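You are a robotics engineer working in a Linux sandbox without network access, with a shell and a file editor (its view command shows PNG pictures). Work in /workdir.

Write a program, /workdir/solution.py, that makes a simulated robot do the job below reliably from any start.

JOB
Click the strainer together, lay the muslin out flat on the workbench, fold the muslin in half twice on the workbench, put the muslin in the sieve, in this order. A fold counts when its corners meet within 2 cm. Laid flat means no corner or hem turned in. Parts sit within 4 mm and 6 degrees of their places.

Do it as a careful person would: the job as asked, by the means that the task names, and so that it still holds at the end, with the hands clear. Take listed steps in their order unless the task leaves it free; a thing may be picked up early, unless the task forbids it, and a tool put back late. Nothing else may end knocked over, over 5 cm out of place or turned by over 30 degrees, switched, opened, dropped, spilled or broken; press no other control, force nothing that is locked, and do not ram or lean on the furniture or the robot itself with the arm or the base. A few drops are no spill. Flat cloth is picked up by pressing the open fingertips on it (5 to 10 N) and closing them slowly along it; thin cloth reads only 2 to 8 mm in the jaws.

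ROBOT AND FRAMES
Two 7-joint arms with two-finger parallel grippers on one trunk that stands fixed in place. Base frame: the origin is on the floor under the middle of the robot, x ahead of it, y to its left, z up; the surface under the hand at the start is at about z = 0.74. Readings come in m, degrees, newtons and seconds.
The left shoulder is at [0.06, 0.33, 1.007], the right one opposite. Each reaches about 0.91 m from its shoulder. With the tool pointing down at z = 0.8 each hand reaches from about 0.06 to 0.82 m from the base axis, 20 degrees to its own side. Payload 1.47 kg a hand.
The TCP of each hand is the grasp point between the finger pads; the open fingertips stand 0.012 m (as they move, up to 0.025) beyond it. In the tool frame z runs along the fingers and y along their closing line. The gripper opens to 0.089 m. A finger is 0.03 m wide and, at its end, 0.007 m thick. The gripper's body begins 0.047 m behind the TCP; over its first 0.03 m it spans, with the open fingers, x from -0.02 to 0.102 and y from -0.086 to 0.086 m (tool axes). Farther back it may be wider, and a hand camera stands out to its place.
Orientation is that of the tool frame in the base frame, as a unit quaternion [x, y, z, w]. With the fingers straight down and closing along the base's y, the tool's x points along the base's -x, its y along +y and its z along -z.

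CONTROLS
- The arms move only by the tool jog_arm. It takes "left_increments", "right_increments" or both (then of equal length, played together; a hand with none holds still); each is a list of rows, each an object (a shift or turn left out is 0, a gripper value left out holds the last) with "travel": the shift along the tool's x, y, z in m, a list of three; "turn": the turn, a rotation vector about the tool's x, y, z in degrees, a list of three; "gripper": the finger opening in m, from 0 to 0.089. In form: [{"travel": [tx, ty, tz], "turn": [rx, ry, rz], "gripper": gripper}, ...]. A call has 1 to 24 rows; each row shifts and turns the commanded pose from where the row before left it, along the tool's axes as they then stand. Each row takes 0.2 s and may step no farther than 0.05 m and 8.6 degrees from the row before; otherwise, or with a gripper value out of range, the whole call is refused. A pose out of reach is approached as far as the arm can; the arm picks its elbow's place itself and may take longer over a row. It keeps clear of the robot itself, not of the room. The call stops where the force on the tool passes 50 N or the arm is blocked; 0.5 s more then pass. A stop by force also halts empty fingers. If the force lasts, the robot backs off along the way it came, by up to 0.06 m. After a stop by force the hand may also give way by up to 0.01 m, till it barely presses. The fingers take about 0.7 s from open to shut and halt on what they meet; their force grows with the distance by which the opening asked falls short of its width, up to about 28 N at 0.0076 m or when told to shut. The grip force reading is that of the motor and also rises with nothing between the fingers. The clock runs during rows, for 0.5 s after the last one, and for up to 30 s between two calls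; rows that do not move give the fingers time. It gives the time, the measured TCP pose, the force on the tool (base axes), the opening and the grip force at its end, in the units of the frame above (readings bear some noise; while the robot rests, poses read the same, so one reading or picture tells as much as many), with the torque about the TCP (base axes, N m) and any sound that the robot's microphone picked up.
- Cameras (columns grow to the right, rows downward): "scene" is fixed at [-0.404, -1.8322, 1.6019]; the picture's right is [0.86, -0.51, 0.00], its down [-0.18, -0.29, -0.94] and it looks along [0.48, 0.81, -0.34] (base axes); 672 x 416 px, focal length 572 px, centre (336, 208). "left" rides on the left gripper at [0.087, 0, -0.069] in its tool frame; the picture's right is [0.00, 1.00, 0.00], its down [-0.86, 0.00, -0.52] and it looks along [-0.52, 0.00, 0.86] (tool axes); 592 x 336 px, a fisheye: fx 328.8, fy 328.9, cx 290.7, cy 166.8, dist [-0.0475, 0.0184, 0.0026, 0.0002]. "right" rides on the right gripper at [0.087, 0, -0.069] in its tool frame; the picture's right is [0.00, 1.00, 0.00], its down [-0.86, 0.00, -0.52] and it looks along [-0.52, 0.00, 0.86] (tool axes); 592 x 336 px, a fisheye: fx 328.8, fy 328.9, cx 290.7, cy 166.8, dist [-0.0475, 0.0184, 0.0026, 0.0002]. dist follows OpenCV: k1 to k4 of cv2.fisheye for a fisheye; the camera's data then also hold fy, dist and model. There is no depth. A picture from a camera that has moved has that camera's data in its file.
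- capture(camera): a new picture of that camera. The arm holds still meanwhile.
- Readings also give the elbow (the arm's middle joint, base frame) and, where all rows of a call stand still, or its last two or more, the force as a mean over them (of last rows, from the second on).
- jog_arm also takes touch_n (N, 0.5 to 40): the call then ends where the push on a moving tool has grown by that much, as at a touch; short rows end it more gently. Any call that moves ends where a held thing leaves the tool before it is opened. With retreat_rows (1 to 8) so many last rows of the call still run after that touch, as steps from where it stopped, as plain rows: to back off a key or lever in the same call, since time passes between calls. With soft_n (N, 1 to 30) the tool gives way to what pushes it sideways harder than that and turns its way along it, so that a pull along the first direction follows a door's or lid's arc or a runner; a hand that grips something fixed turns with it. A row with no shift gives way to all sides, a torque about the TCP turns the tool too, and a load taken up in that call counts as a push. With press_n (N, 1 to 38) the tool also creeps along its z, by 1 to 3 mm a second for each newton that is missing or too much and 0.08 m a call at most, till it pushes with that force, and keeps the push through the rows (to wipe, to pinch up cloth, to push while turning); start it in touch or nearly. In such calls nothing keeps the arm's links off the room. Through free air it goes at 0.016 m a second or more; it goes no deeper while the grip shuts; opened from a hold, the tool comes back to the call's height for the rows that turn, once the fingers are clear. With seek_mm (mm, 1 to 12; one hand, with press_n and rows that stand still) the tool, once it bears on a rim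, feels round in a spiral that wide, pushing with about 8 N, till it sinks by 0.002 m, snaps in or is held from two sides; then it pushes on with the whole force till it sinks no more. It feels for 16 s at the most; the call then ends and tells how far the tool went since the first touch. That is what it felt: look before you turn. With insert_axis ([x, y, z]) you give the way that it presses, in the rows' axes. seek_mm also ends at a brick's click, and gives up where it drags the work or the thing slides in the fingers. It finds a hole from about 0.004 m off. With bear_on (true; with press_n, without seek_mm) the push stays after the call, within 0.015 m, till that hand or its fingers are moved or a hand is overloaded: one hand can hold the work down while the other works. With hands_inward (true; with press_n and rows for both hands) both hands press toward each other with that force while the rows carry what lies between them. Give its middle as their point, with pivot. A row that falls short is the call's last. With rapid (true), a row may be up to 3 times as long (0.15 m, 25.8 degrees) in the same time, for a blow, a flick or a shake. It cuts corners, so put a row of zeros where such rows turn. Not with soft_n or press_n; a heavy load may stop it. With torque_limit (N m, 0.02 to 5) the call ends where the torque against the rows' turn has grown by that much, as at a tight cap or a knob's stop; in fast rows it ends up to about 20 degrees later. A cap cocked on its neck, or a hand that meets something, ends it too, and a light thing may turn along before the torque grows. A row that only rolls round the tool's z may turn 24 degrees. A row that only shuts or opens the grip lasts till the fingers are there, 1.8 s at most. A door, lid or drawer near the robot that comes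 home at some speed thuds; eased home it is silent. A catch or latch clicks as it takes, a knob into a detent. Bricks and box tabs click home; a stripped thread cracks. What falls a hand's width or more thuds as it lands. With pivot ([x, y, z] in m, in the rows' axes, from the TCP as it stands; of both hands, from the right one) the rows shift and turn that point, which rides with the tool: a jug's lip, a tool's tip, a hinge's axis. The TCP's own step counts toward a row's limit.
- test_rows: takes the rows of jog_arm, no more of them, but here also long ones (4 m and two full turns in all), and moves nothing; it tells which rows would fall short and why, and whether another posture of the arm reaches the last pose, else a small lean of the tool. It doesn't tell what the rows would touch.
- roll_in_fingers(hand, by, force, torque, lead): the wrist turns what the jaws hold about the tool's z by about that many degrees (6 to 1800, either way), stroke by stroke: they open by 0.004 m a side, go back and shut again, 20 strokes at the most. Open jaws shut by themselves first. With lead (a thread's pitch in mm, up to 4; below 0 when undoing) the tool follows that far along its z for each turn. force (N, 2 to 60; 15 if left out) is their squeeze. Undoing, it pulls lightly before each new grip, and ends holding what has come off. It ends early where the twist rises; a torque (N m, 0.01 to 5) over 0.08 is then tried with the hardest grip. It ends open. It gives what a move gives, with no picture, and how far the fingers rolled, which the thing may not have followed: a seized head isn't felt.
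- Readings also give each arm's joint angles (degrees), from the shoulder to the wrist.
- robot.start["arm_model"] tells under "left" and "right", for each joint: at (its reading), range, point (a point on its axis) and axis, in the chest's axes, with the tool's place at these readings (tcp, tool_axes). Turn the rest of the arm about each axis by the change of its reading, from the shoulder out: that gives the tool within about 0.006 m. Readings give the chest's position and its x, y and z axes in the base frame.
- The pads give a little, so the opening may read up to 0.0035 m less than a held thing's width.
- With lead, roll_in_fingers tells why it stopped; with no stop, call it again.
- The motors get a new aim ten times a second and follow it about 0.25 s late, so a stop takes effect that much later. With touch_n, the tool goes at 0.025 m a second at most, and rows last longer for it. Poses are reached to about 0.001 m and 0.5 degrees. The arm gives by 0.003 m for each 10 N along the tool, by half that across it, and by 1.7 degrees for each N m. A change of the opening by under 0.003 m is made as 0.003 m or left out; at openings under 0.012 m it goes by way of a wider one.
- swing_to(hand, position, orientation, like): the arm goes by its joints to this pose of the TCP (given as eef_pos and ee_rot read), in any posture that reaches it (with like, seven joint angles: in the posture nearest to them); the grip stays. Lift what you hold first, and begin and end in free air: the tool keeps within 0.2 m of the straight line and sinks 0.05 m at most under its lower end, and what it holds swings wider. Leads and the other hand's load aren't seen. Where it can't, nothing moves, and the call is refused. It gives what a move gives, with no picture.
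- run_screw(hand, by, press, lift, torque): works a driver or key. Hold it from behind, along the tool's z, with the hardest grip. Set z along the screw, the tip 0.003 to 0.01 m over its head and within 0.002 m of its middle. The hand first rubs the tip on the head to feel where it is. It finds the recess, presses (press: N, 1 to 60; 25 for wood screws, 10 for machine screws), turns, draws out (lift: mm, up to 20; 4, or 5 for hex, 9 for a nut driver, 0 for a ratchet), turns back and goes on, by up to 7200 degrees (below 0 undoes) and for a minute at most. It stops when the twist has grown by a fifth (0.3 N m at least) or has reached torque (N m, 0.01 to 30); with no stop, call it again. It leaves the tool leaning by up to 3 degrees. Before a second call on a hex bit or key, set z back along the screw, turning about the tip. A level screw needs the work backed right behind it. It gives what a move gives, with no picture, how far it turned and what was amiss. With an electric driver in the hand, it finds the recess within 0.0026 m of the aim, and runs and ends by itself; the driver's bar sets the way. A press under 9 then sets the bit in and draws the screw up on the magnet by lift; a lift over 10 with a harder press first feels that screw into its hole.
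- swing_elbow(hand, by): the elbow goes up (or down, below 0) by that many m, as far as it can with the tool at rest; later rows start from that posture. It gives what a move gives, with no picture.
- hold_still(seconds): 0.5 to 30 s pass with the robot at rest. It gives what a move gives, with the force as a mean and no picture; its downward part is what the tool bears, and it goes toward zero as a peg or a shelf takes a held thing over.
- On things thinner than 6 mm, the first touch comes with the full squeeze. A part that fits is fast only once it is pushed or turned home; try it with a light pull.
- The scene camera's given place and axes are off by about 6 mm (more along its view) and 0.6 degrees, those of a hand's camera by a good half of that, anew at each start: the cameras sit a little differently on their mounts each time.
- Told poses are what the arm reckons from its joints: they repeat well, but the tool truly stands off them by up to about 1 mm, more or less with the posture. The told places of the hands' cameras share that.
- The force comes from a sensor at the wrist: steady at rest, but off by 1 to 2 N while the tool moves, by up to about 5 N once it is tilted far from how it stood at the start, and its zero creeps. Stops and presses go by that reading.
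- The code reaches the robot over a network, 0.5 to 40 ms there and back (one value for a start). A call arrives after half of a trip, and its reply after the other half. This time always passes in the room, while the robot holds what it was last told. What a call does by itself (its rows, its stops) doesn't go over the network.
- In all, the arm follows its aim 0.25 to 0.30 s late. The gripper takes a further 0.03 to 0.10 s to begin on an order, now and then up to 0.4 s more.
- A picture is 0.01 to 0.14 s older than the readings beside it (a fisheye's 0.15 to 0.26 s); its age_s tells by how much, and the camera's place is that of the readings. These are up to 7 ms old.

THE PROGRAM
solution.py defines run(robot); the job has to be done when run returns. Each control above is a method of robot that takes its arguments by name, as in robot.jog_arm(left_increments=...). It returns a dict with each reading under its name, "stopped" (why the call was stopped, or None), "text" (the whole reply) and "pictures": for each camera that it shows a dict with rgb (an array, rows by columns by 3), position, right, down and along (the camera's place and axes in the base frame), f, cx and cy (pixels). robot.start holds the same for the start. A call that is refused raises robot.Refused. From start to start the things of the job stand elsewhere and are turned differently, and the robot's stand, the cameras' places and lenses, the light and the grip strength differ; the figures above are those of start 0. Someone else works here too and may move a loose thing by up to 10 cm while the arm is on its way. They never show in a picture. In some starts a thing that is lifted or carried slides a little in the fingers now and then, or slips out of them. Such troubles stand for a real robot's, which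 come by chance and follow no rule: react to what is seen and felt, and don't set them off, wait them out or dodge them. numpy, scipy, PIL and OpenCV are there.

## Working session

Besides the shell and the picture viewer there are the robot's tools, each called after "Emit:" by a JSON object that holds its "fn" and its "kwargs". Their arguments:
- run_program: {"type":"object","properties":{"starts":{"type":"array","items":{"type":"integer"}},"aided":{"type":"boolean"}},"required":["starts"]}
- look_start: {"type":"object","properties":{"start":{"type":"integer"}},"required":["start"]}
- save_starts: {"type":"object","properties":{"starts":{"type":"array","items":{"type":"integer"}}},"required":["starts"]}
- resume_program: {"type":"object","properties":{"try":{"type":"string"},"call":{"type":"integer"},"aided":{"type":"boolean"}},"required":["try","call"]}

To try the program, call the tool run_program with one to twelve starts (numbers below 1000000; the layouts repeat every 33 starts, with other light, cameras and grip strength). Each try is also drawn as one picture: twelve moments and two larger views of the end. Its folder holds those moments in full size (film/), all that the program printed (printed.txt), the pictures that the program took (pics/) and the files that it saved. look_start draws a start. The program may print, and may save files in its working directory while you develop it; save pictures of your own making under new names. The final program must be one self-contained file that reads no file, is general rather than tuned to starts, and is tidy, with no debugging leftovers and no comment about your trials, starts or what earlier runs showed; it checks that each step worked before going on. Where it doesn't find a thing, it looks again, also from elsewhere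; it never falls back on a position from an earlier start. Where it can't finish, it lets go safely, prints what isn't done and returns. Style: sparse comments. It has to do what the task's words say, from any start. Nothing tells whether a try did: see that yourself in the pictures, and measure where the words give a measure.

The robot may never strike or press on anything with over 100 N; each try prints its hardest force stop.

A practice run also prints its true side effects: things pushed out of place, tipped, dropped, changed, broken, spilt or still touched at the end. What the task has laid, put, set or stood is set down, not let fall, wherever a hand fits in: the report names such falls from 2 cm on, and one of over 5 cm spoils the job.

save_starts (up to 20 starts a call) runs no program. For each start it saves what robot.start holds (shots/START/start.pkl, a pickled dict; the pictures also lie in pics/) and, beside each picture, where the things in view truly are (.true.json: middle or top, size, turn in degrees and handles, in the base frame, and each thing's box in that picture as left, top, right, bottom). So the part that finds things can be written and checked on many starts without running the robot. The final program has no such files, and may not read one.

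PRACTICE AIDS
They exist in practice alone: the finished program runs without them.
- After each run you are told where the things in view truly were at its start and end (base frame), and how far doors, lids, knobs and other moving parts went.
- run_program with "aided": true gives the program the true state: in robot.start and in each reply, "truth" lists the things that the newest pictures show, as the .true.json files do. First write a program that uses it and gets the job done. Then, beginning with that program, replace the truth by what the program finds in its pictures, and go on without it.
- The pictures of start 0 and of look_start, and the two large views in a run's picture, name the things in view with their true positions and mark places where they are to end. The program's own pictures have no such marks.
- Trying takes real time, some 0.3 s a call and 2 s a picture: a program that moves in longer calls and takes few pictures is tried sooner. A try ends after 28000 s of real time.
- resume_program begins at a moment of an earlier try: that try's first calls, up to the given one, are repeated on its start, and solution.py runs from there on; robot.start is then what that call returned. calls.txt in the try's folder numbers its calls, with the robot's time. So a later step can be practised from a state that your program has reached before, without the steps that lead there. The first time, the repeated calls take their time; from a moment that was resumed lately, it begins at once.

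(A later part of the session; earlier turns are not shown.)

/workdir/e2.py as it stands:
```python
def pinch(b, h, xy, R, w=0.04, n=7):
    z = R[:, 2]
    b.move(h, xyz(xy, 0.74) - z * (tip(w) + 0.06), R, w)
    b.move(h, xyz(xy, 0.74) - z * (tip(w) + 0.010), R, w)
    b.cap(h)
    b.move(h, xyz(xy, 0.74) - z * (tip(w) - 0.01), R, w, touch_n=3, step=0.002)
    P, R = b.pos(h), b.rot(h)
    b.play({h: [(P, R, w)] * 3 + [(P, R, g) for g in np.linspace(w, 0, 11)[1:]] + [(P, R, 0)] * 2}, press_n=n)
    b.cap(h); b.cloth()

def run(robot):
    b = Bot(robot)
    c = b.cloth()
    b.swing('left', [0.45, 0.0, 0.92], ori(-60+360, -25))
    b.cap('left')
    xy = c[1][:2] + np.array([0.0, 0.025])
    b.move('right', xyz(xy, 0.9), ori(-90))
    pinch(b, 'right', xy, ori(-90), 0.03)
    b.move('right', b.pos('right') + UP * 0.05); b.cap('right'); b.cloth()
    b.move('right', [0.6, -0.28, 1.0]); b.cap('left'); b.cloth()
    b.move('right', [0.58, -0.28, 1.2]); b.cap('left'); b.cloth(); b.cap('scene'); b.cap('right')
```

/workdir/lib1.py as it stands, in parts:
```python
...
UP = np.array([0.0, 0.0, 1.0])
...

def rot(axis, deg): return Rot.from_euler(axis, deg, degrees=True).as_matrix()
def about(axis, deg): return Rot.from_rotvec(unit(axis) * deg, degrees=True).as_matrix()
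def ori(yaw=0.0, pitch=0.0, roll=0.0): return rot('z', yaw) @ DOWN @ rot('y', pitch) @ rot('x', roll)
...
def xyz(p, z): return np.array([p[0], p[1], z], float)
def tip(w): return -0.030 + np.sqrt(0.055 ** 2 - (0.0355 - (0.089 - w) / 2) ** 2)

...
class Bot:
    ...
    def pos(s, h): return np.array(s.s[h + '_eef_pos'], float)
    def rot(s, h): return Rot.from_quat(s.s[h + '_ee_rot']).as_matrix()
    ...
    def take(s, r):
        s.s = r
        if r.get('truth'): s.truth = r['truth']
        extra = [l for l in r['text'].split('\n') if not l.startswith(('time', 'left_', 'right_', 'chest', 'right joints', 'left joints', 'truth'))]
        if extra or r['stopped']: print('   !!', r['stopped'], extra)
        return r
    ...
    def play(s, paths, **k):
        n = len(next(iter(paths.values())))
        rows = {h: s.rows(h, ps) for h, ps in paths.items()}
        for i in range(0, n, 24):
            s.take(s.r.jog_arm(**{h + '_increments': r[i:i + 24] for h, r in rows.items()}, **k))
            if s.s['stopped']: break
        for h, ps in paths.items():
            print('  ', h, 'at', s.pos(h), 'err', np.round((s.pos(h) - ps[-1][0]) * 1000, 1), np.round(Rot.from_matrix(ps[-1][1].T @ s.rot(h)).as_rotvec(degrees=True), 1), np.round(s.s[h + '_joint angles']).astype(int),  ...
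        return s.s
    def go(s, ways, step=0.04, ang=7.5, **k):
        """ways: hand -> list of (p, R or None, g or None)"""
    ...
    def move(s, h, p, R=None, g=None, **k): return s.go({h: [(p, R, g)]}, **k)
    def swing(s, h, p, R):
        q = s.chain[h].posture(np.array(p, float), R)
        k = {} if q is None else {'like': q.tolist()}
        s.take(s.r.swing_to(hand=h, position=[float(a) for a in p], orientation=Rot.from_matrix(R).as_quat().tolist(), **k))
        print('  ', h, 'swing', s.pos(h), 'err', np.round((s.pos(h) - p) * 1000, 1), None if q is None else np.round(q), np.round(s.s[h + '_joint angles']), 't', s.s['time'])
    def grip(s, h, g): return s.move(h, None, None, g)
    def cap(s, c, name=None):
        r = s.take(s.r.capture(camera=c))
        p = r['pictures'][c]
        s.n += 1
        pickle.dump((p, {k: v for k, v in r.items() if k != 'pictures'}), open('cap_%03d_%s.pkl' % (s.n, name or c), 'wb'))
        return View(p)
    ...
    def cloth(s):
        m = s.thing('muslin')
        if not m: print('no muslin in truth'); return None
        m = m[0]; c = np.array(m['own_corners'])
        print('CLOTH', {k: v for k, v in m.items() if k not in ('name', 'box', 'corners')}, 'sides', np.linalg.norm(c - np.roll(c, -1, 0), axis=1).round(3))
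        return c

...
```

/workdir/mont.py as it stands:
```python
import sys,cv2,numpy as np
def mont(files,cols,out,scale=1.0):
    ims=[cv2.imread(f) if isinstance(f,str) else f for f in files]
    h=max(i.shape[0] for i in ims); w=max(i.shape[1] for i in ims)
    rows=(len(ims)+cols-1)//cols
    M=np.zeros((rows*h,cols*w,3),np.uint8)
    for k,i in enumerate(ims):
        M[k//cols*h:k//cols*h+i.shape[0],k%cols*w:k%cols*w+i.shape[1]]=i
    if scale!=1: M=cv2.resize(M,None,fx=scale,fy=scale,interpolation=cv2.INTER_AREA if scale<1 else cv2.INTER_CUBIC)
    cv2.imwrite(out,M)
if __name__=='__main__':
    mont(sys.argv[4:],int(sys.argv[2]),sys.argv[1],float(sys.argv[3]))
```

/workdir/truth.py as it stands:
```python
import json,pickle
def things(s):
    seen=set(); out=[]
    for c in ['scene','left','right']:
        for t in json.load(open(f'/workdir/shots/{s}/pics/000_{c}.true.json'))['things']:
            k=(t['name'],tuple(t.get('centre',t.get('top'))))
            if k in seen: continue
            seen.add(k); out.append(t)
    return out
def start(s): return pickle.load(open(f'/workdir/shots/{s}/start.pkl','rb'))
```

Emit:
{"fn": "run_program", "kwargs": {"starts": [7], "aided": true}}

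```text
start 7: the program crashed; ended at 7 s after 2 calls; force stops 0; side effects: none; picture: runs/004_start7/film.png
truly, at the start (base frame, m): catch basin middle [0.373, -0.278, 0.758], turned -96.0 degrees; mesh tray middle [0.542, 0.324, 0.773], turned -176.0 degrees; drain plug middle [0.372, 0.362, 0.766], turned 169.0 degrees; stand leg middle [0.347, 0.491, 0.79], turned -60.0 degrees; stand leg middle [0.313, 0.399, 0.79], turned -170.0 degrees; stand leg middle [0.281, 0.35, 0.79], turned -53.0 degrees; stand leg middle [0.336, 0.25, 0.79], turned 113.0 degrees; muslin middle [0.611, -0.288, 0.76], its own corners [[0.703, -0.225, 0.741], [0.667, -0.337, 0.741], [0.616, -0.435, 0.761], [0.49, -0.223, 0.759]], 33% lying open; workbench top [0.63, 0.3, 0.74], turned -90.0 degrees; sieve top [0.542, 0.324, 0.767], turned -176.0 degrees; strainer board middle [0.451, 0.353, 0.751], turned -99.0 degrees; strainer leaflet middle [0.808, 0.068, 0.873], turned -90.0 degrees
truly, at the end (base frame, m): catch basin middle [0.373, -0.278, 0.758], turned -96.0 degrees; mesh tray middle [0.542, 0.324, 0.773], turned -176.0 degrees; stand leg middle [0.347, 0.491, 0.79], turned -60.0 degrees; stand leg middle [0.313, 0.399, 0.79], turned -170.0 degrees; stand leg middle [0.281, 0.35, 0.79], turned -53.0 degrees; stand leg middle [0.336, 0.25, 0.79], turned 113.0 degrees; muslin middle [0.611, -0.288, 0.76], its own corners [[0.703, -0.225, 0.741], [0.667, -0.337, 0.741], [0.616, -0.435, 0.761], [0.49, -0.223, 0.759]], 33% lying open; workbench top [0.63, 0.3, 0.74], turned -90.0 degrees; sieve top [0.542, 0.324, 0.767], turned -176.0 degrees; strainer leaflet middle [0.808, 0.068, 0.873], turned -90.0 degrees; strainer board middle [0.451, 0.353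, 0.751], turned -99.0 degrees
CLOTH {'centre': [0.611, -0.288, 0.76], 'top_z': 0.802, 'own_corners': [[0.703, -0.225, 0.741], [0.667, -0.337, 0.741], [0.616, -0.435, 0.761], [0.49, -0.223, 0.759]], 'lies_open': 0.33} sides [0.118 0.112 0.247 0.214]
   left swing [ 0.4504 -0.0001  0.9202] err [ 0.4 -0.1  0.2] [ 39.  -1.   0. 135.  22.  24. 141.] [ 33.  -1.   6. 135.  22.  24. 140.] t 6.5
   !! None ['taken']
Traceback (most recent call last):
  File "solution.py", line 176, in run
    b.move('right', xyz(xy, 0.9), ori(-90))
    ~~~~~~^^^^^^^^^^^^^^^^^^^^^^^^^^^^^^^^^
  File "solution.py", line 138, in move
    def move(s, h, p, R=None, g=None, **k): return s.go({h: [(p, R, g)]}, **k)
                                                   ~~~~^^^^^^^^^^^^^^^^^^^^^^^
  File "solution.py", line 124, in go
    cur = {h: (s.pos(h), s.rot(h)) for h in ways}; paths = {h: [] for h in ways}
               ~~~~~^^^
  File "solution.py", line 97, in pos
    def pos(s, h): return np.array(s.s[h + '_eef_pos'], float)
                                   ~~~^^^^^^^^^^^^^^^^
KeyError: 'right_eef_pos'
```

```bash
cd /workdir && python3 - <<'E'
s=open('lib1.py').read()
s=s.replace("        s.s = r\n        if r.get('truth')","        s.s.update(r)\n        if r.get('truth')").replace("'left joints', 'truth'))","'left joints', 'truth', 'taken'))")
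s=s.replace("pickle.dump((p, {k: v for k, v in r.items() if k != 'pictures'})","pickle.dump((p, {k: v for k, v in s.s.items() if k != 'pictures'})")
open('lib1.py','w').write(s)
E
cat lib1.py e2.py > solution.py
```

```text
(no output)
```

Emit:
{"fn": "run_program", "kwargs": {"starts": [7], "aided": true}}

```text
start 7: the program ran to its end; ended at 24 s after 17 calls; force stops 0; side effects: strain cloth is still touched; picture: runs/005_start7/film.png
truly, at the start (base frame, m): catch basin middle [0.373, -0.278, 0.758], turned -96.0 degrees; mesh tray middle [0.542, 0.324, 0.773], turned -176.0 degrees; drain plug middle [0.372, 0.362, 0.766], turned 169.0 degrees; stand leg middle [0.347, 0.491, 0.79], turned -60.0 degrees; stand leg middle [0.313, 0.399, 0.79], turned -170.0 degrees; stand leg middle [0.281, 0.35, 0.79], turned -53.0 degrees; stand leg middle [0.336, 0.25, 0.79], turned 113.0 degrees; muslin middle [0.611, -0.288, 0.76], its own corners [[0.703, -0.225, 0.741], [0.667, -0.337, 0.741], [0.616, -0.435, 0.761], [0.49, -0.223, 0.759]], 33% lying open; workbench top [0.63, 0.3, 0.74], turned -90.0 degrees; sieve top [0.542, 0.324, 0.767], turned -176.0 degrees; strainer board middle [0.451, 0.353, 0.751], turned -99.0 degrees; strainer leaflet middle [0.808, 0.068, 0.873], turned -90.0 degrees
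truly, at the end (base frame, m): catch basin middle [0.373, -0.278, 0.758], turned -96.0 degrees; mesh tray middle [0.542, 0.324, 0.773], turned -176.0 degrees; stand leg middle [0.347, 0.491, 0.79], turned -60.0 degrees; stand leg middle [0.313, 0.399, 0.79], turned -170.0 degrees; stand leg middle [0.281, 0.35, 0.79], turned -53.0 degrees; stand leg middle [0.336, 0.25, 0.79], turned 113.0 degrees; muslin middle [0.576, -0.264, 1.063], its own corners [[0.563, -0.331, 0.969], [0.6, -0.289, 1.099], [0.576, -0.247, 0.965], [0.585, -0.193, 0.888]], 14% lying open; sieve top [0.542, 0.324, 0.767], turned -176.0 degrees; strainer leaflet middle [0.808, 0.068, 0.873], turned -90.0 degrees; strainer board middle [0.451, 0.353, 0.751], turned -99.0 degrees
   0.  -0.3] [ 39.  -1.   0. 135.  22.  24. 141.] [ 29.  -1.  10. 135.  22.  24. 140.] t 6.5
   right at [ 0.6676 -0.3121  0.9007] err [ 0.6 -0.1  0.7] [0.2 0.  0.2] [ 15  31 -18  87  10  64 -94] F [0.3, -0.1, 0.0] g 0.0888 0.0 t 9.4 wall 10
   right at [ 0.668 -0.312  0.825] err [1.  0.  0.3] [-0.5 -0.  -0.3] [ 16  36 -18  92  13  53 -97] F [0.1, -0.1, -0.1] g 0.0295 0.1 t 11.2 wall 13
   right at [ 0.6668 -0.3112  0.7748] err [-0.2  0.8  0.1] [ 0.3 -0.2  0.1] [ 15  41 -16  92  14  49 -96] F [-0.3, 0.6, 0.5] g 0.0295 0.1 t 12.1 wall 17
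   !! stopped in row 5 (right hand): the force on the tool changed by as much as was asked; the commanded pose now lies on the row's line, as far along as the tool got ["stopped in row 5 (right hand): the force on the tool changed by as much as was asked; the commanded pose now lies on the row's line, as far along as the tool got"]
   right at [ 0.6668 -0.3125  0.7699] err [-0.2 -0.5 15.2] [0.3 0.  0.2] [ 14  42 -16  93  14  48 -97] F [0.0, 0.1, 1.2] g 0.0295 0.0 t 13.7 wall 24
   right at [ 0.6675 -0.3119  0.7705] err [0.7 0.6 0.6] [-0.5  0.  -0.1] [ 14  42 -16  93  14  47 -97] F [0.5, -0.1, 7.2] g 0.0029 18.6 t 18.7 wall 39
CLOTH {'centre': [0.617, -0.291, 0.753], 'top_z': 0.792, 'own_corners': [[0.706, -0.219, 0.741], [0.671, -0.331, 0.74], [0.614, -0.442, 0.751], [0.49, -0.222, 0.759]], 'lies_open': 0.34} sides [0.117 0.125 0.253 0.217]
   right at [ 0.6661 -0.3127  0.815 ] err [-1.4 -0.8 -5.5] [0.3 0.2 0.1] [ 14  37 -16  92  12  53 -96] F [0.0, 0.2, -0.1] g 0.0029 18.2 t 20.4 wall 50
CLOTH {'centre': [0.618, -0.292, 0.762], 'top_z': 0.81, 'own_corners': [[0.706, -0.222, 0.741], [0.708, -0.317, 0.741], [0.613, -0.444, 0.748], [0.49, -0.222, 0.759]], 'lies_open': 0.34} sides [0.095 0.159 0.254 0.217]
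   right at [ 0.5997 -0.2792  0.9994] err [-0.3  0.8 -0.6] [0. 0. 0.] [ 20  14 -17  95   4  72 -88] F [-0.1, -0.4, 0.2] g 0.0029 18.3 t 22.1 wall 57
CLOTH {'centre': [0.586, -0.267, 0.866], 'top_z': 0.994, 'own_corners': [[0.596, -0.334, 0.769], [0.621, -0.29, 0.9], [0.569, -0.254, 0.765], [0.539, -0.168, 0.741]], 'lies_open': 0.15} sides [0.14  0.149 0.094 0.178]
   right at [ 0.5803 -0.28    1.1999] err [ 0.3  0.  -0.1] [0. 0. 0.] [ 16  20 -16  52   6 109 -87] F [-0.2, 0.2, 0.0] g 0.0029 18.6 t 24.0 wall 64
CLOTH {'centre': [0.576, -0.264, 1.063], 'top_z': 1.195, 'own_corners': [[0.563, -0.332, 0.969], [0.6, -0.289, 1.099], [0.576, -0.247, 0.965], [0.584, -0.195, 0.888]], 'lies_open': 0.14} sides [0.142 0.142 0.093 0.161]
```

```bash
cd /workdir && cat > show.py <<'E'
import sys,glob,os,cv2,numpy as np
from mont import mont
def last(): return sorted(glob.glob('/workdir/runs/*'),key=lambda p:int(os.path.basename(p).split('_')[0]))[-1]
def rundir(a): return last() if a=='.' else glob.glob('/workdir/runs/%03d_*'%int(a))[0]
if __name__=='__main__':
    d=rundir(sys.argv[1]); cols=int(sys.argv[2]); sc=float(sys.argv[3])
    fs=[f for f in sorted(glob.glob(d+'/pics/*.png')) if not os.path.basename(f).startswith('000')]
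    if len(sys.argv)>4:
        a=sys.argv[4]
        if ':' in a: fs=eval('fs['+a+']')
        else: fs=[f for f in fs if int(os.path.basename(f).split('_')[0]) in map(int,sys.argv[4:])]
    ims=[]
    for f in fs:
        i=cv2.imread(f)
        i=cv2.resize(i,(543,336)) if 'scene' in f else i[::-1,::-1].copy()
        cv2.putText(i,os.path.basename(f)[:-4],(3,15),0,0.55,(0,255,255),1); ims.append(i)
    mont(ims,cols,'/workdir/tmp/m.jpg',sc); print(d,len(ims))
E
python3 show.py . 3 0.9
```

```text
/workdir/runs/005_start7 8
```

View /workdir/tmp/m.jpg

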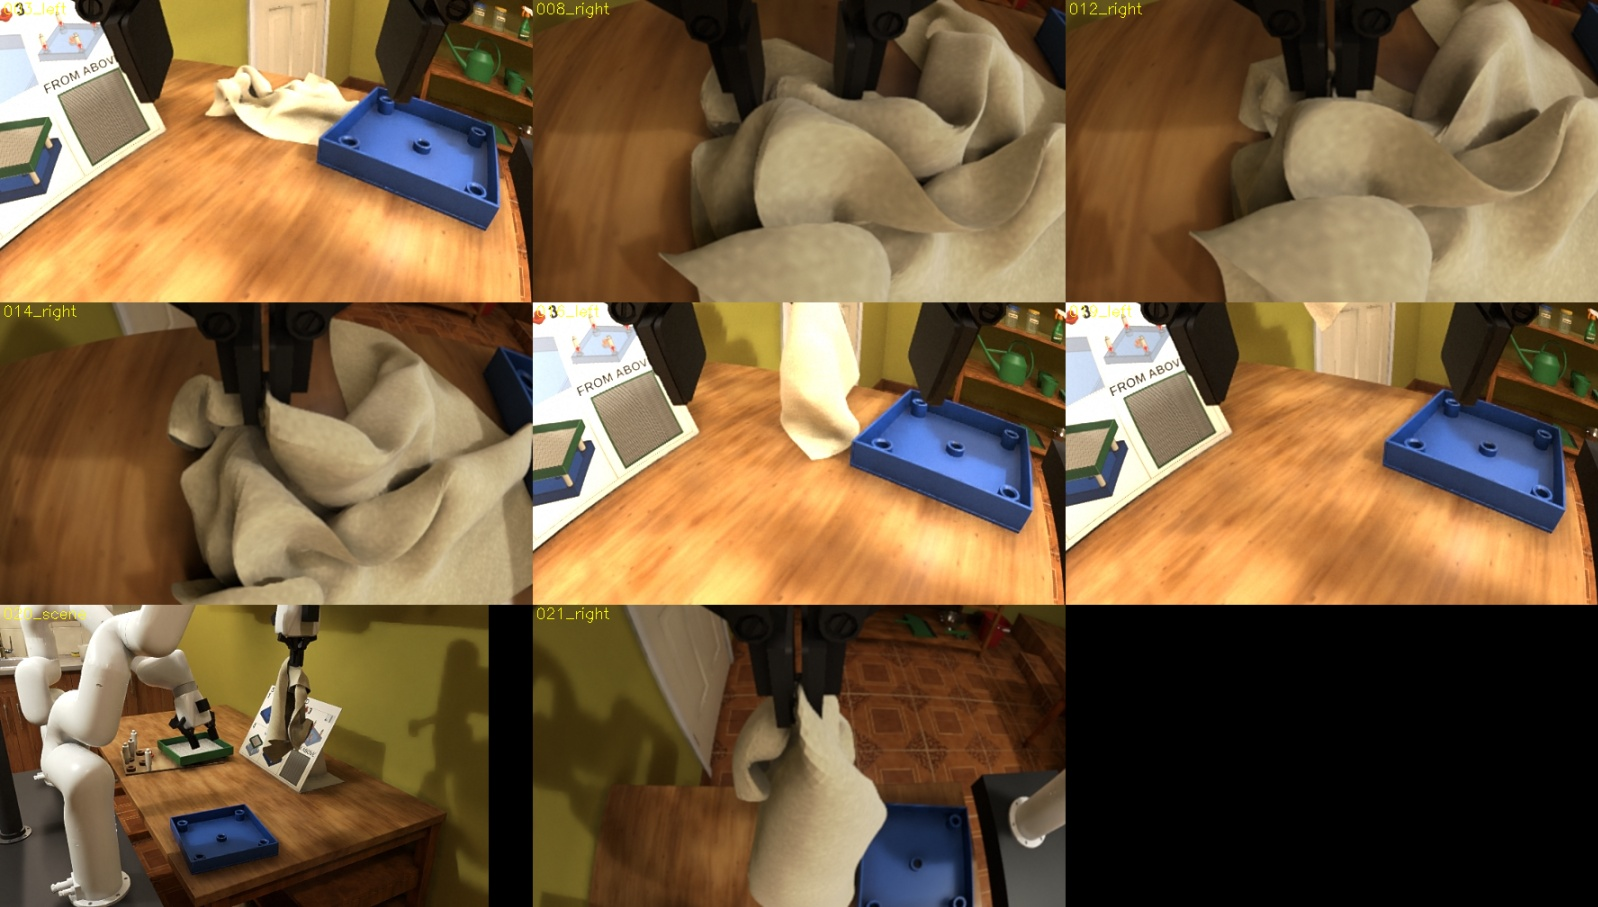

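```bash
cd /workdir && python3 - <<'E'
s=open('lib1.py').read()
s=s.replace("""            print('  ', h, 'at', s.pos(h), 'err', np.round((s.pos(h) - ps[-1][0]) * 1000, 1), np.round(Rot.from_matrix(ps[-1][1].T @ s.rot(h)).as_rotvec(degrees=True), 1), np.round(s.s[h + '_joint angles']).astype(int), 'F', s.s[h+'_contact_force'], 'g', s.s[h+'_opening'], s.s[h+'_grip_force'], 't', s.s['time'], 'wall %.0f' % (time.time() - s.t0))""",
"""            log('  ', h, 'at', s.pos(h), 'err', np.round((s.pos(h) - ps[-1][0]) * 1000, 1), np.round(Rot.from_matrix(ps[-1][1].T @ s.rot(h)).as_rotvec(degrees=True), 1), np.round(s.s[h + '_joint angles']).astype(int), 'F', s.s[h+'_contact_force'], 'g', s.s[h+'_opening'], s.s[h+'_grip_force'], 't', s.s['time'], 'wall %.0f' % (time.time() - s.t0))""")
s=s.replace("print('   !!', r['stopped'], extra)","log('   !!', extra)").replace("print('  ', h, 'swing'","log('  ', h, 'swing'")
s=s.replace("def rot(axis, deg)","def log(*a):\n    with open('log.txt','a') as f: print(*a, file=f)\n\ndef rot(axis, deg)")
s=s.replace("""print('CLOTH', {k: v for k, v in m.items() if k not in ('name', 'box', 'corners')}, 'sides', np.linalg.norm(c - np.roll(c, -1, 0), axis=1).round(3))""",
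"""a = ('CLOTH', s.s['time'], (c*1000).round().astype(int).tolist(), {k: v for k, v in m.items() if k not in ('name', 'box', 'corners', 'centre', 'own_corners')}, 'sides', (np.linalg.norm(c - np.roll(c, -1, 0), axis=1)*1000).round().astype(int), s.s['left_opening'], s.s['right_opening']); print(*a); log(*a)""")
open('lib1.py','w').write(s)
E
cat > e2.py <<'E'
def pinch(b, h, xy, R, w=0.04, n=7, pics=True):
    z = R[:, 2]
    b.move(h, xyz(xy, 0.74) - z * (tip(w) + 0.06), R, w)
    b.move(h, xyz(xy, 0.74) - z * (tip(w) + 0.008), R, w)
    if pics: b.cap(h)
    b.move(h, xyz(xy, 0.74) - z * (tip(w) - 0.01), R, w, touch_n=3, step=0.002)
    P, R = b.pos(h), b.rot(h)
    b.play({h: [(P, R, w)] * 3 + [(P, R, g) for g in np.linspace(w, 0, 9)[1:]] + [(P, R, 0)] * 2}, press_n=n)
    if pics: b.cap(h); b.cloth()

def run(robot):
    b = Bot(robot)
    c = b.cloth()
    b.move('left', [0.42, 0.15, 1.1], ori(0, 20))
    xy = c[2][:2] + np.array([-0.015, 0.02])
    b.move('right', xyz(xy, 0.9), ori(-45))
    pinch(b, 'right', xy, ori(-45), 0.035)
    b.move('right', b.pos('right') + UP * 0.05); b.cap('right'); b.cloth()
    b.move('right', [0.6, -0.35, 1.0])
    b.move('right', [0.56, -0.28, 1.2]); b.cap('scene'); b.cloth(); b.cap('right')
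    b.move('right', [0.5, 0.0, 1.2], ori(-45, -15)); b.cap('scene'); b.cloth()
    b.move('right', [0.55, 0.0, 1.13], ori(-45, -15))
    b.move('right', [0.27, -0.06, 0.80], ori(-45), step=0.025); b.cap('scene'); b.cap('left'); b.cloth()
E
cat lib1.py e2.py > solution.py
```

```text
(no output)
```

Emit:
{"fn": "run_program", "kwargs": {"starts": [7], "aided": true}}

```text
start 7: the program ran to its end; ended at 25 s after 20 calls; force stops 0; side effects: strain cloth is still touched; picture: runs/006_start7/film.png
truly, at the start (base frame, m): catch basin middle [0.373, -0.278, 0.758], turned -96.0 degrees; mesh tray middle [0.542, 0.324, 0.773], turned -176.0 degrees; drain plug middle [0.372, 0.362, 0.766], turned 169.0 degrees; stand leg middle [0.347, 0.491, 0.79], turned -60.0 degrees; stand leg middle [0.313, 0.399, 0.79], turned -170.0 degrees; stand leg middle [0.281, 0.35, 0.79], turned -53.0 degrees; stand leg middle [0.336, 0.25, 0.79], turned 113.0 degrees; muslin middle [0.611, -0.288, 0.76], its own corners [[0.703, -0.225, 0.741], [0.667, -0.337, 0.741], [0.616, -0.435, 0.761], [0.49, -0.223, 0.759]], 33% lying open; workbench top [0.63, 0.3, 0.74], turned -90.0 degrees; sieve top [0.542, 0.324, 0.767], turned -176.0 degrees; strainer board middle [0.451, 0.353, 0.751], turned -99.0 degrees; strainer leaflet middle [0.808, 0.068, 0.873], turned -90.0 degrees
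truly, at the end (base frame, m): catch basin middle [0.373, -0.278, 0.758], turned -96.0 degrees; mesh tray middle [0.542, 0.324, 0.773], turned -176.0 degrees; drain plug middle [0.372, 0.362, 0.766], turned 169.0 degrees; stand leg middle [0.347, 0.491, 0.79], turned -60.0 degrees; stand leg middle [0.313, 0.399, 0.79], turned -170.0 degrees; stand leg middle [0.281, 0.35, 0.79], turned -53.0 degrees; stand leg middle [0.336, 0.25, 0.79], turned 113.0 degrees; muslin middle [0.408, 0.02, 0.756], its own corners [[0.504, 0.005, 0.741], [0.438, 0.015, 0.741], [0.29, -0.082, 0.777], [0.401, 0.002, 0.741]], 29% lying open; workbench top [0.63, 0.3, 0.74], turned -90.0 degrees; sieve top [0.542, 0.324, 0.767], turned -176.0 degrees; strainer board middle [0.451, 0.353, 0.751], turned -99.0 degrees
CLOTH 0.0 [[703, -225, 741], [667, -337, 741], [616, -435, 761], [490, -223, 759]] {'top_z': 0.802, 'lies_open': 0.33} sides [118 112 247 214] 0.0888 0.0888
CLOTH 12.5 [[703, -225, 741], [667, -337, 741], [622, -436, 742], [490, -223, 759]] {'top_z': 0.802, 'lies_open': 0.33} sides [118 109 251 214] 0.0888 0.0019
CLOTH 14.3 [[703, -225, 741], [667, -337, 741], [621, -435, 787], [490, -223, 759]] {'top_z': 0.802, 'lies_open': 0.32} sides [118 118 251 214] 0.0888 0.0019
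CLOTH 17.6 [[533, -221, 775], [503, -249, 900], [579, -301, 1175], [519, -321, 921]] {'top_z': 1.189, 'lies_open': 0.09} sides [132 290 262 178] 0.0888 0.0019
CLOTH 19.8 [[491, 90, 772], [453, 49, 895], [525, -24, 1186], [471, -26, 908]] {'top_z': 1.192, 'lies_open': 0.1} sides [135 309 283 180] 0.0888 0.0019
CLOTH 25.2 [[504, 5, 741], [438, 15, 741], [290, -82, 777], [401, 2, 741]] {'top_z': 0.791, 'lies_open': 0.29} sides [ 67 181 144 103] 0.0888 0.0019
```

```bash
cd /workdir && python3 show.py . 3 0.9
```

```text
/workdir/runs/006_start7 8
```

View /workdir/tmp/m.jpg

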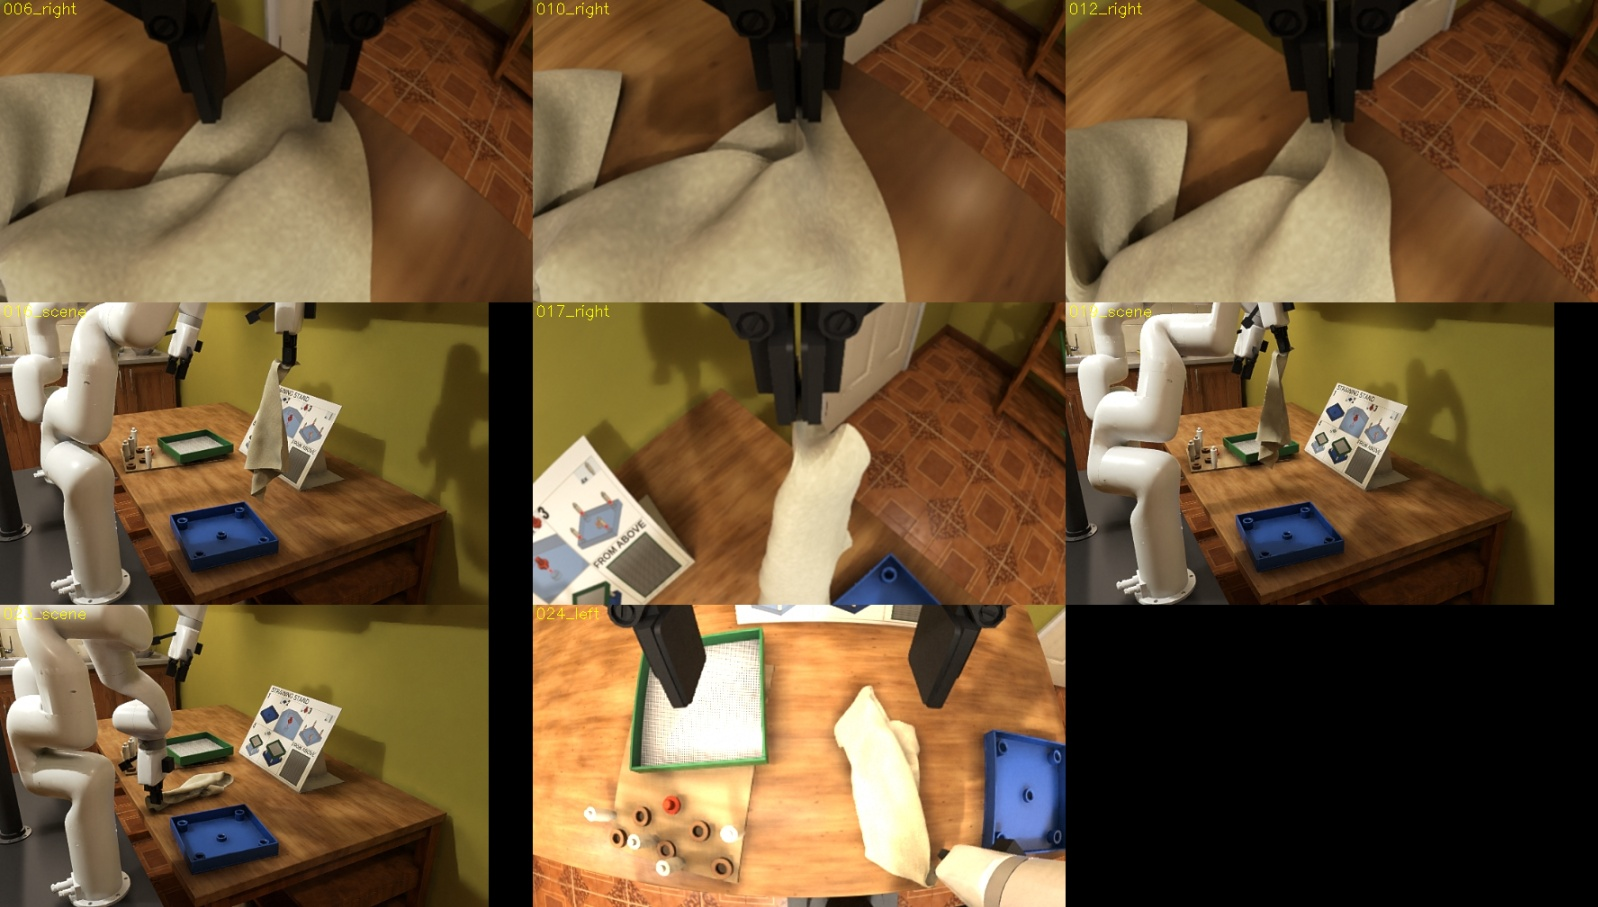

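```bash
cd /workdir && cat >> lib1.py <<'E'

CAM = np.array([0.087, 0.0, -0.069])
def look_pose(target, dist, yaw, lean=0.0, aim=25.0):
    """tool pose whose camera sees target at `aim` degrees from tool z, the ray leaning `lean` from the vertical"""
    R = ori(yaw, aim - lean)
    ray = R @ np.array([-np.sin(np.radians(aim)), 0, np.cos(np.radians(aim))])
    return np.array(target) - ray * dist - R @ CAM, R

def pinch(b, h, xy, R, w=0.04, n=7, pics=True):
    z = R[:, 2]
    b.go({h: [(xyz(xy, 0.74) - z * (tip(w) + 0.06), R, w), (xyz(xy, 0.74) - z * (tip(w) + 0.008), R, w)]})
    if pics: b.cap(h)
    b.move(h, xyz(xy, 0.74) - z * (tip(w) - 0.01), R, w, touch_n=3, step=0.002)
    P, R = b.pos(h), b.rot(h)
    b.play({h: [(P, R, w)] * 3 + [(P, R, g) for g in np.linspace(w, 0, 9)[1:]] + [(P, R, 0)] * 2}, press_n=n)
    if pics: b.cap(h); b.cloth()
E
cat > e2.py <<'E'
def run(robot):
    b = Bot(robot)
    c = b.cloth()
    b.move('left', *look_pose([0.5, 0.0, 0.74], 0.45, 0, 15))
    xy = (c[0][:2] * 0.4 + c[3][:2] * 0.6) + np.array([0, -0.02])
    b.move('right', xyz(xy, 0.9), ori(-90))
    pinch(b, 'right', xy, ori(-90), 0.035)
    b.move('right', b.pos('right') + UP * 0.02)
    b.move('right', [0.53, -0.10, 0.785], step=0.02); b.cap('left'); b.cloth()
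    b.move('left', *look_pose([0.5, 0.3, 0.74], 0.45, 0, 15))
    b.move('right', [0.45, 0.10, 0.785], step=0.02); b.cap('left'); b.cloth()
    b.move('right', [0.45, 0.10, 0.775]); b.grip('right', 0.04); b.move('right', [0.45, 0.10, 0.9], g=0.089)
    b.move('right', *look_pose([0.48, 0.0, 0.74], 0.35, -90, 0)); b.cap('right'); b.cloth(); b.cap('scene')
E
sed -i "s/look_pose(\[0.5, 0.0, 0.74\], 0.45, 0, 15)/look_pose([0.5, 0.12, 0.74], 0.45, 0, 15)/" e2.py
cat lib1.py e2.py > solution.py
```

```text
(no output)
```

Emit:
{"fn": "run_program", "kwargs": {"starts": [7], "aided": true}}

```text
start 7: the program ran to its end; ended at 29 s after 19 calls; force stops 0; side effects: none; picture: runs/007_start7/film.png
truly, at the start (base frame, m): catch basin middle [0.373, -0.278, 0.758], turned -96.0 degrees; mesh tray middle [0.542, 0.324, 0.773], turned -176.0 degrees; drain plug middle [0.372, 0.362, 0.766], turned 169.0 degrees; stand leg middle [0.347, 0.491, 0.79], turned -60.0 degrees; stand leg middle [0.313, 0.399, 0.79], turned -170.0 degrees; stand leg middle [0.281, 0.35, 0.79], turned -53.0 degrees; stand leg middle [0.336, 0.25, 0.79], turned 113.0 degrees; muslin middle [0.611, -0.288, 0.76], its own corners [[0.703, -0.225, 0.741], [0.667, -0.337, 0.741], [0.616, -0.435, 0.761], [0.49, -0.223, 0.759]], 33% lying open; workbench top [0.63, 0.3, 0.74], turned -90.0 degrees; sieve top [0.542, 0.324, 0.767], turned -176.0 degrees; strainer board middle [0.451, 0.353, 0.751], turned -99.0 degrees; strainer leaflet middle [0.808, 0.068, 0.873], turned -90.0 degrees
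truly, at the end (base frame, m): catch basin middle [0.373, -0.278, 0.758], turned -96.0 degrees; mesh tray middle [0.542, 0.324, 0.773], turned -176.0 degrees; drain plug middle [0.372, 0.362, 0.766], turned 169.0 degrees; stand leg middle [0.347, 0.491, 0.79], turned -60.0 degrees; stand leg middle [0.313, 0.399, 0.79], turned -170.0 degrees; stand leg middle [0.281, 0.35, 0.79], turned -53.0 degrees; stand leg middle [0.336, 0.25, 0.79], turned 113.0 degrees; muslin middle [0.492, 0.004, 0.752], its own corners [[0.639, -0.006, 0.741], [0.577, -0.104, 0.741], [0.477, -0.143, 0.772], [0.364, 0.135, 0.743]], 43% lying open; workbench top [0.63, 0.3, 0.74], turned -90.0 degrees; sieve top [0.542, 0.324, 0.767], turned -176.0 degrees; strainer board middle [0.451, 0.353, 0.751], turned -99.0 degrees; strainer leaflet middle [0.808, 0.068, 0.873], turned -90.0 degrees
CLOTH 0.0 [[703, -225, 741], [667, -337, 741], [616, -435, 761], [490, -223, 759]] {'top_z': 0.802, 'lies_open': 0.33} sides [118 112 247 214] 0.0888 0.0888
CLOTH 16.6 [[706, -225, 741], [667, -337, 741], [609, -438, 762], [490, -223, 751]] {'top_z': 0.802, 'lies_open': 0.33} sides [119 118 246 216] 0.0888 0.0079
CLOTH 20.0 [[706, -193, 741], [638, -293, 741], [570, -320, 778], [445, -113, 745]] {'top_z': 0.798, 'lies_open': 0.37} sides [121  82 244 273] 0.0888 0.0019
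CLOTH 24.3 [[639, -5, 744], [576, -106, 741], [475, -143, 772], [366, 106, 742]] {'top_z': 0.794, 'lies_open': 0.4} sides [119 112 273 295] 0.0888 0.0019
CLOTH 29.2 [[639, -6, 741], [577, -104, 741], [477, -143, 772], [364, 135, 743]] {'top_z': 0.793, 'lies_open': 0.43} sides [116 112 301 309] 0.0888 0.0888
```

```bash
cd /workdir && python3 show.py . 3 0.9
```

```text
/workdir/runs/007_start7 6
```

View /workdir/tmp/m.jpg

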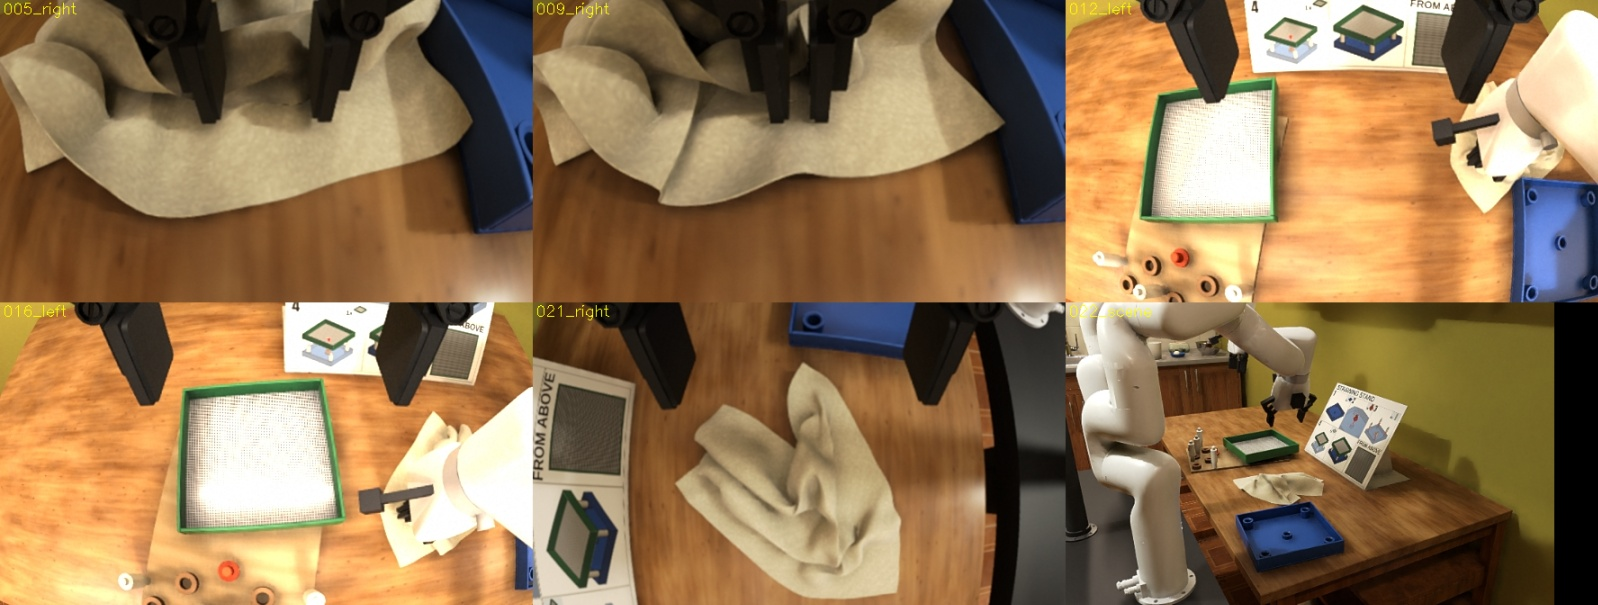

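```bash
cd /workdir && cat > lay.py <<'E'
from truth import *
import numpy as np, cv2
from mont import mont
def rect(t):
    c=np.array(t.get('centre',t.get('top'))[:2]); a=np.radians(t['yaw']); R=np.array([[np.cos(a),-np.sin(a)],[np.sin(a),np.cos(a)]])
    s=np.array(t['size'][:2])/2
    if t['name']=='stand leg' and t['tilt']>45: s=np.array([0.011,0.041])
    return c+(np.array([[1,1],[1,-1],[-1,-1],[-1,1]])*s)@R.T
if __name__=='__main__':
  ims=[]
  for s in range(33):
    T=things(s); im=np.full((260,400,3),255,np.uint8)
    px=lambda P:np.c_[(0.72-P[:,1])*300,(1.05-P[:,0])*300]
    for t in T:
        if t['name'] in('muslin','sieve'): continue
        cv2.polylines(im,[(px(rect(t))*16).astype(np.int32)],True,{'catch basin':(255,0,0),'mesh tray':(0,160,0),'drain plug':(0,0,255),'stand leg':(0,0,0)}.get(t['name'],(90,140,180)),1,cv2.LINE_AA,4)
    B=rect([t for t in T if t['name']=='catch basin'][0]); D=[t for t in T if t['name']=='strainer board']
    g=rect(D[0])[:,1].min()-B[:,1].max() if D else 0
    cv2.putText(im,'%d gap %.3f'%(s,g),(5,15),0,0.5,(0,0,0)); ims.append(im); print(s,round(g,3),end='; ')
  mont(ims,5,'tmp/m.jpg',0.95)
E
python3 lay.py; tail -3 runs/007_start7/calls.txt
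```

```text
0 0.389; 1 0.413; 2 0.341; 3 0.372; 4 0; 5 0.372; 6 0.442; 7 0.358; 8 0.451; 9 0.414; 10 0.396; 11 0.354; 12 0.42; 13 0.345; 14 0.278; 15 0.311; 16 0.373; 17 0.432; 18 0.392; 19 0.397; 20 0; 21 0; 22 0.375; 23 0.356; 24 0.346; 25 0.388; 26 0.348; 27 0.406; 28 0.365; 29 0.341; 30 0.448; 31 0.366; 32 0; 17 29.2 s jog_arm
18 29.2 s capture
19 29.2 s capture
```

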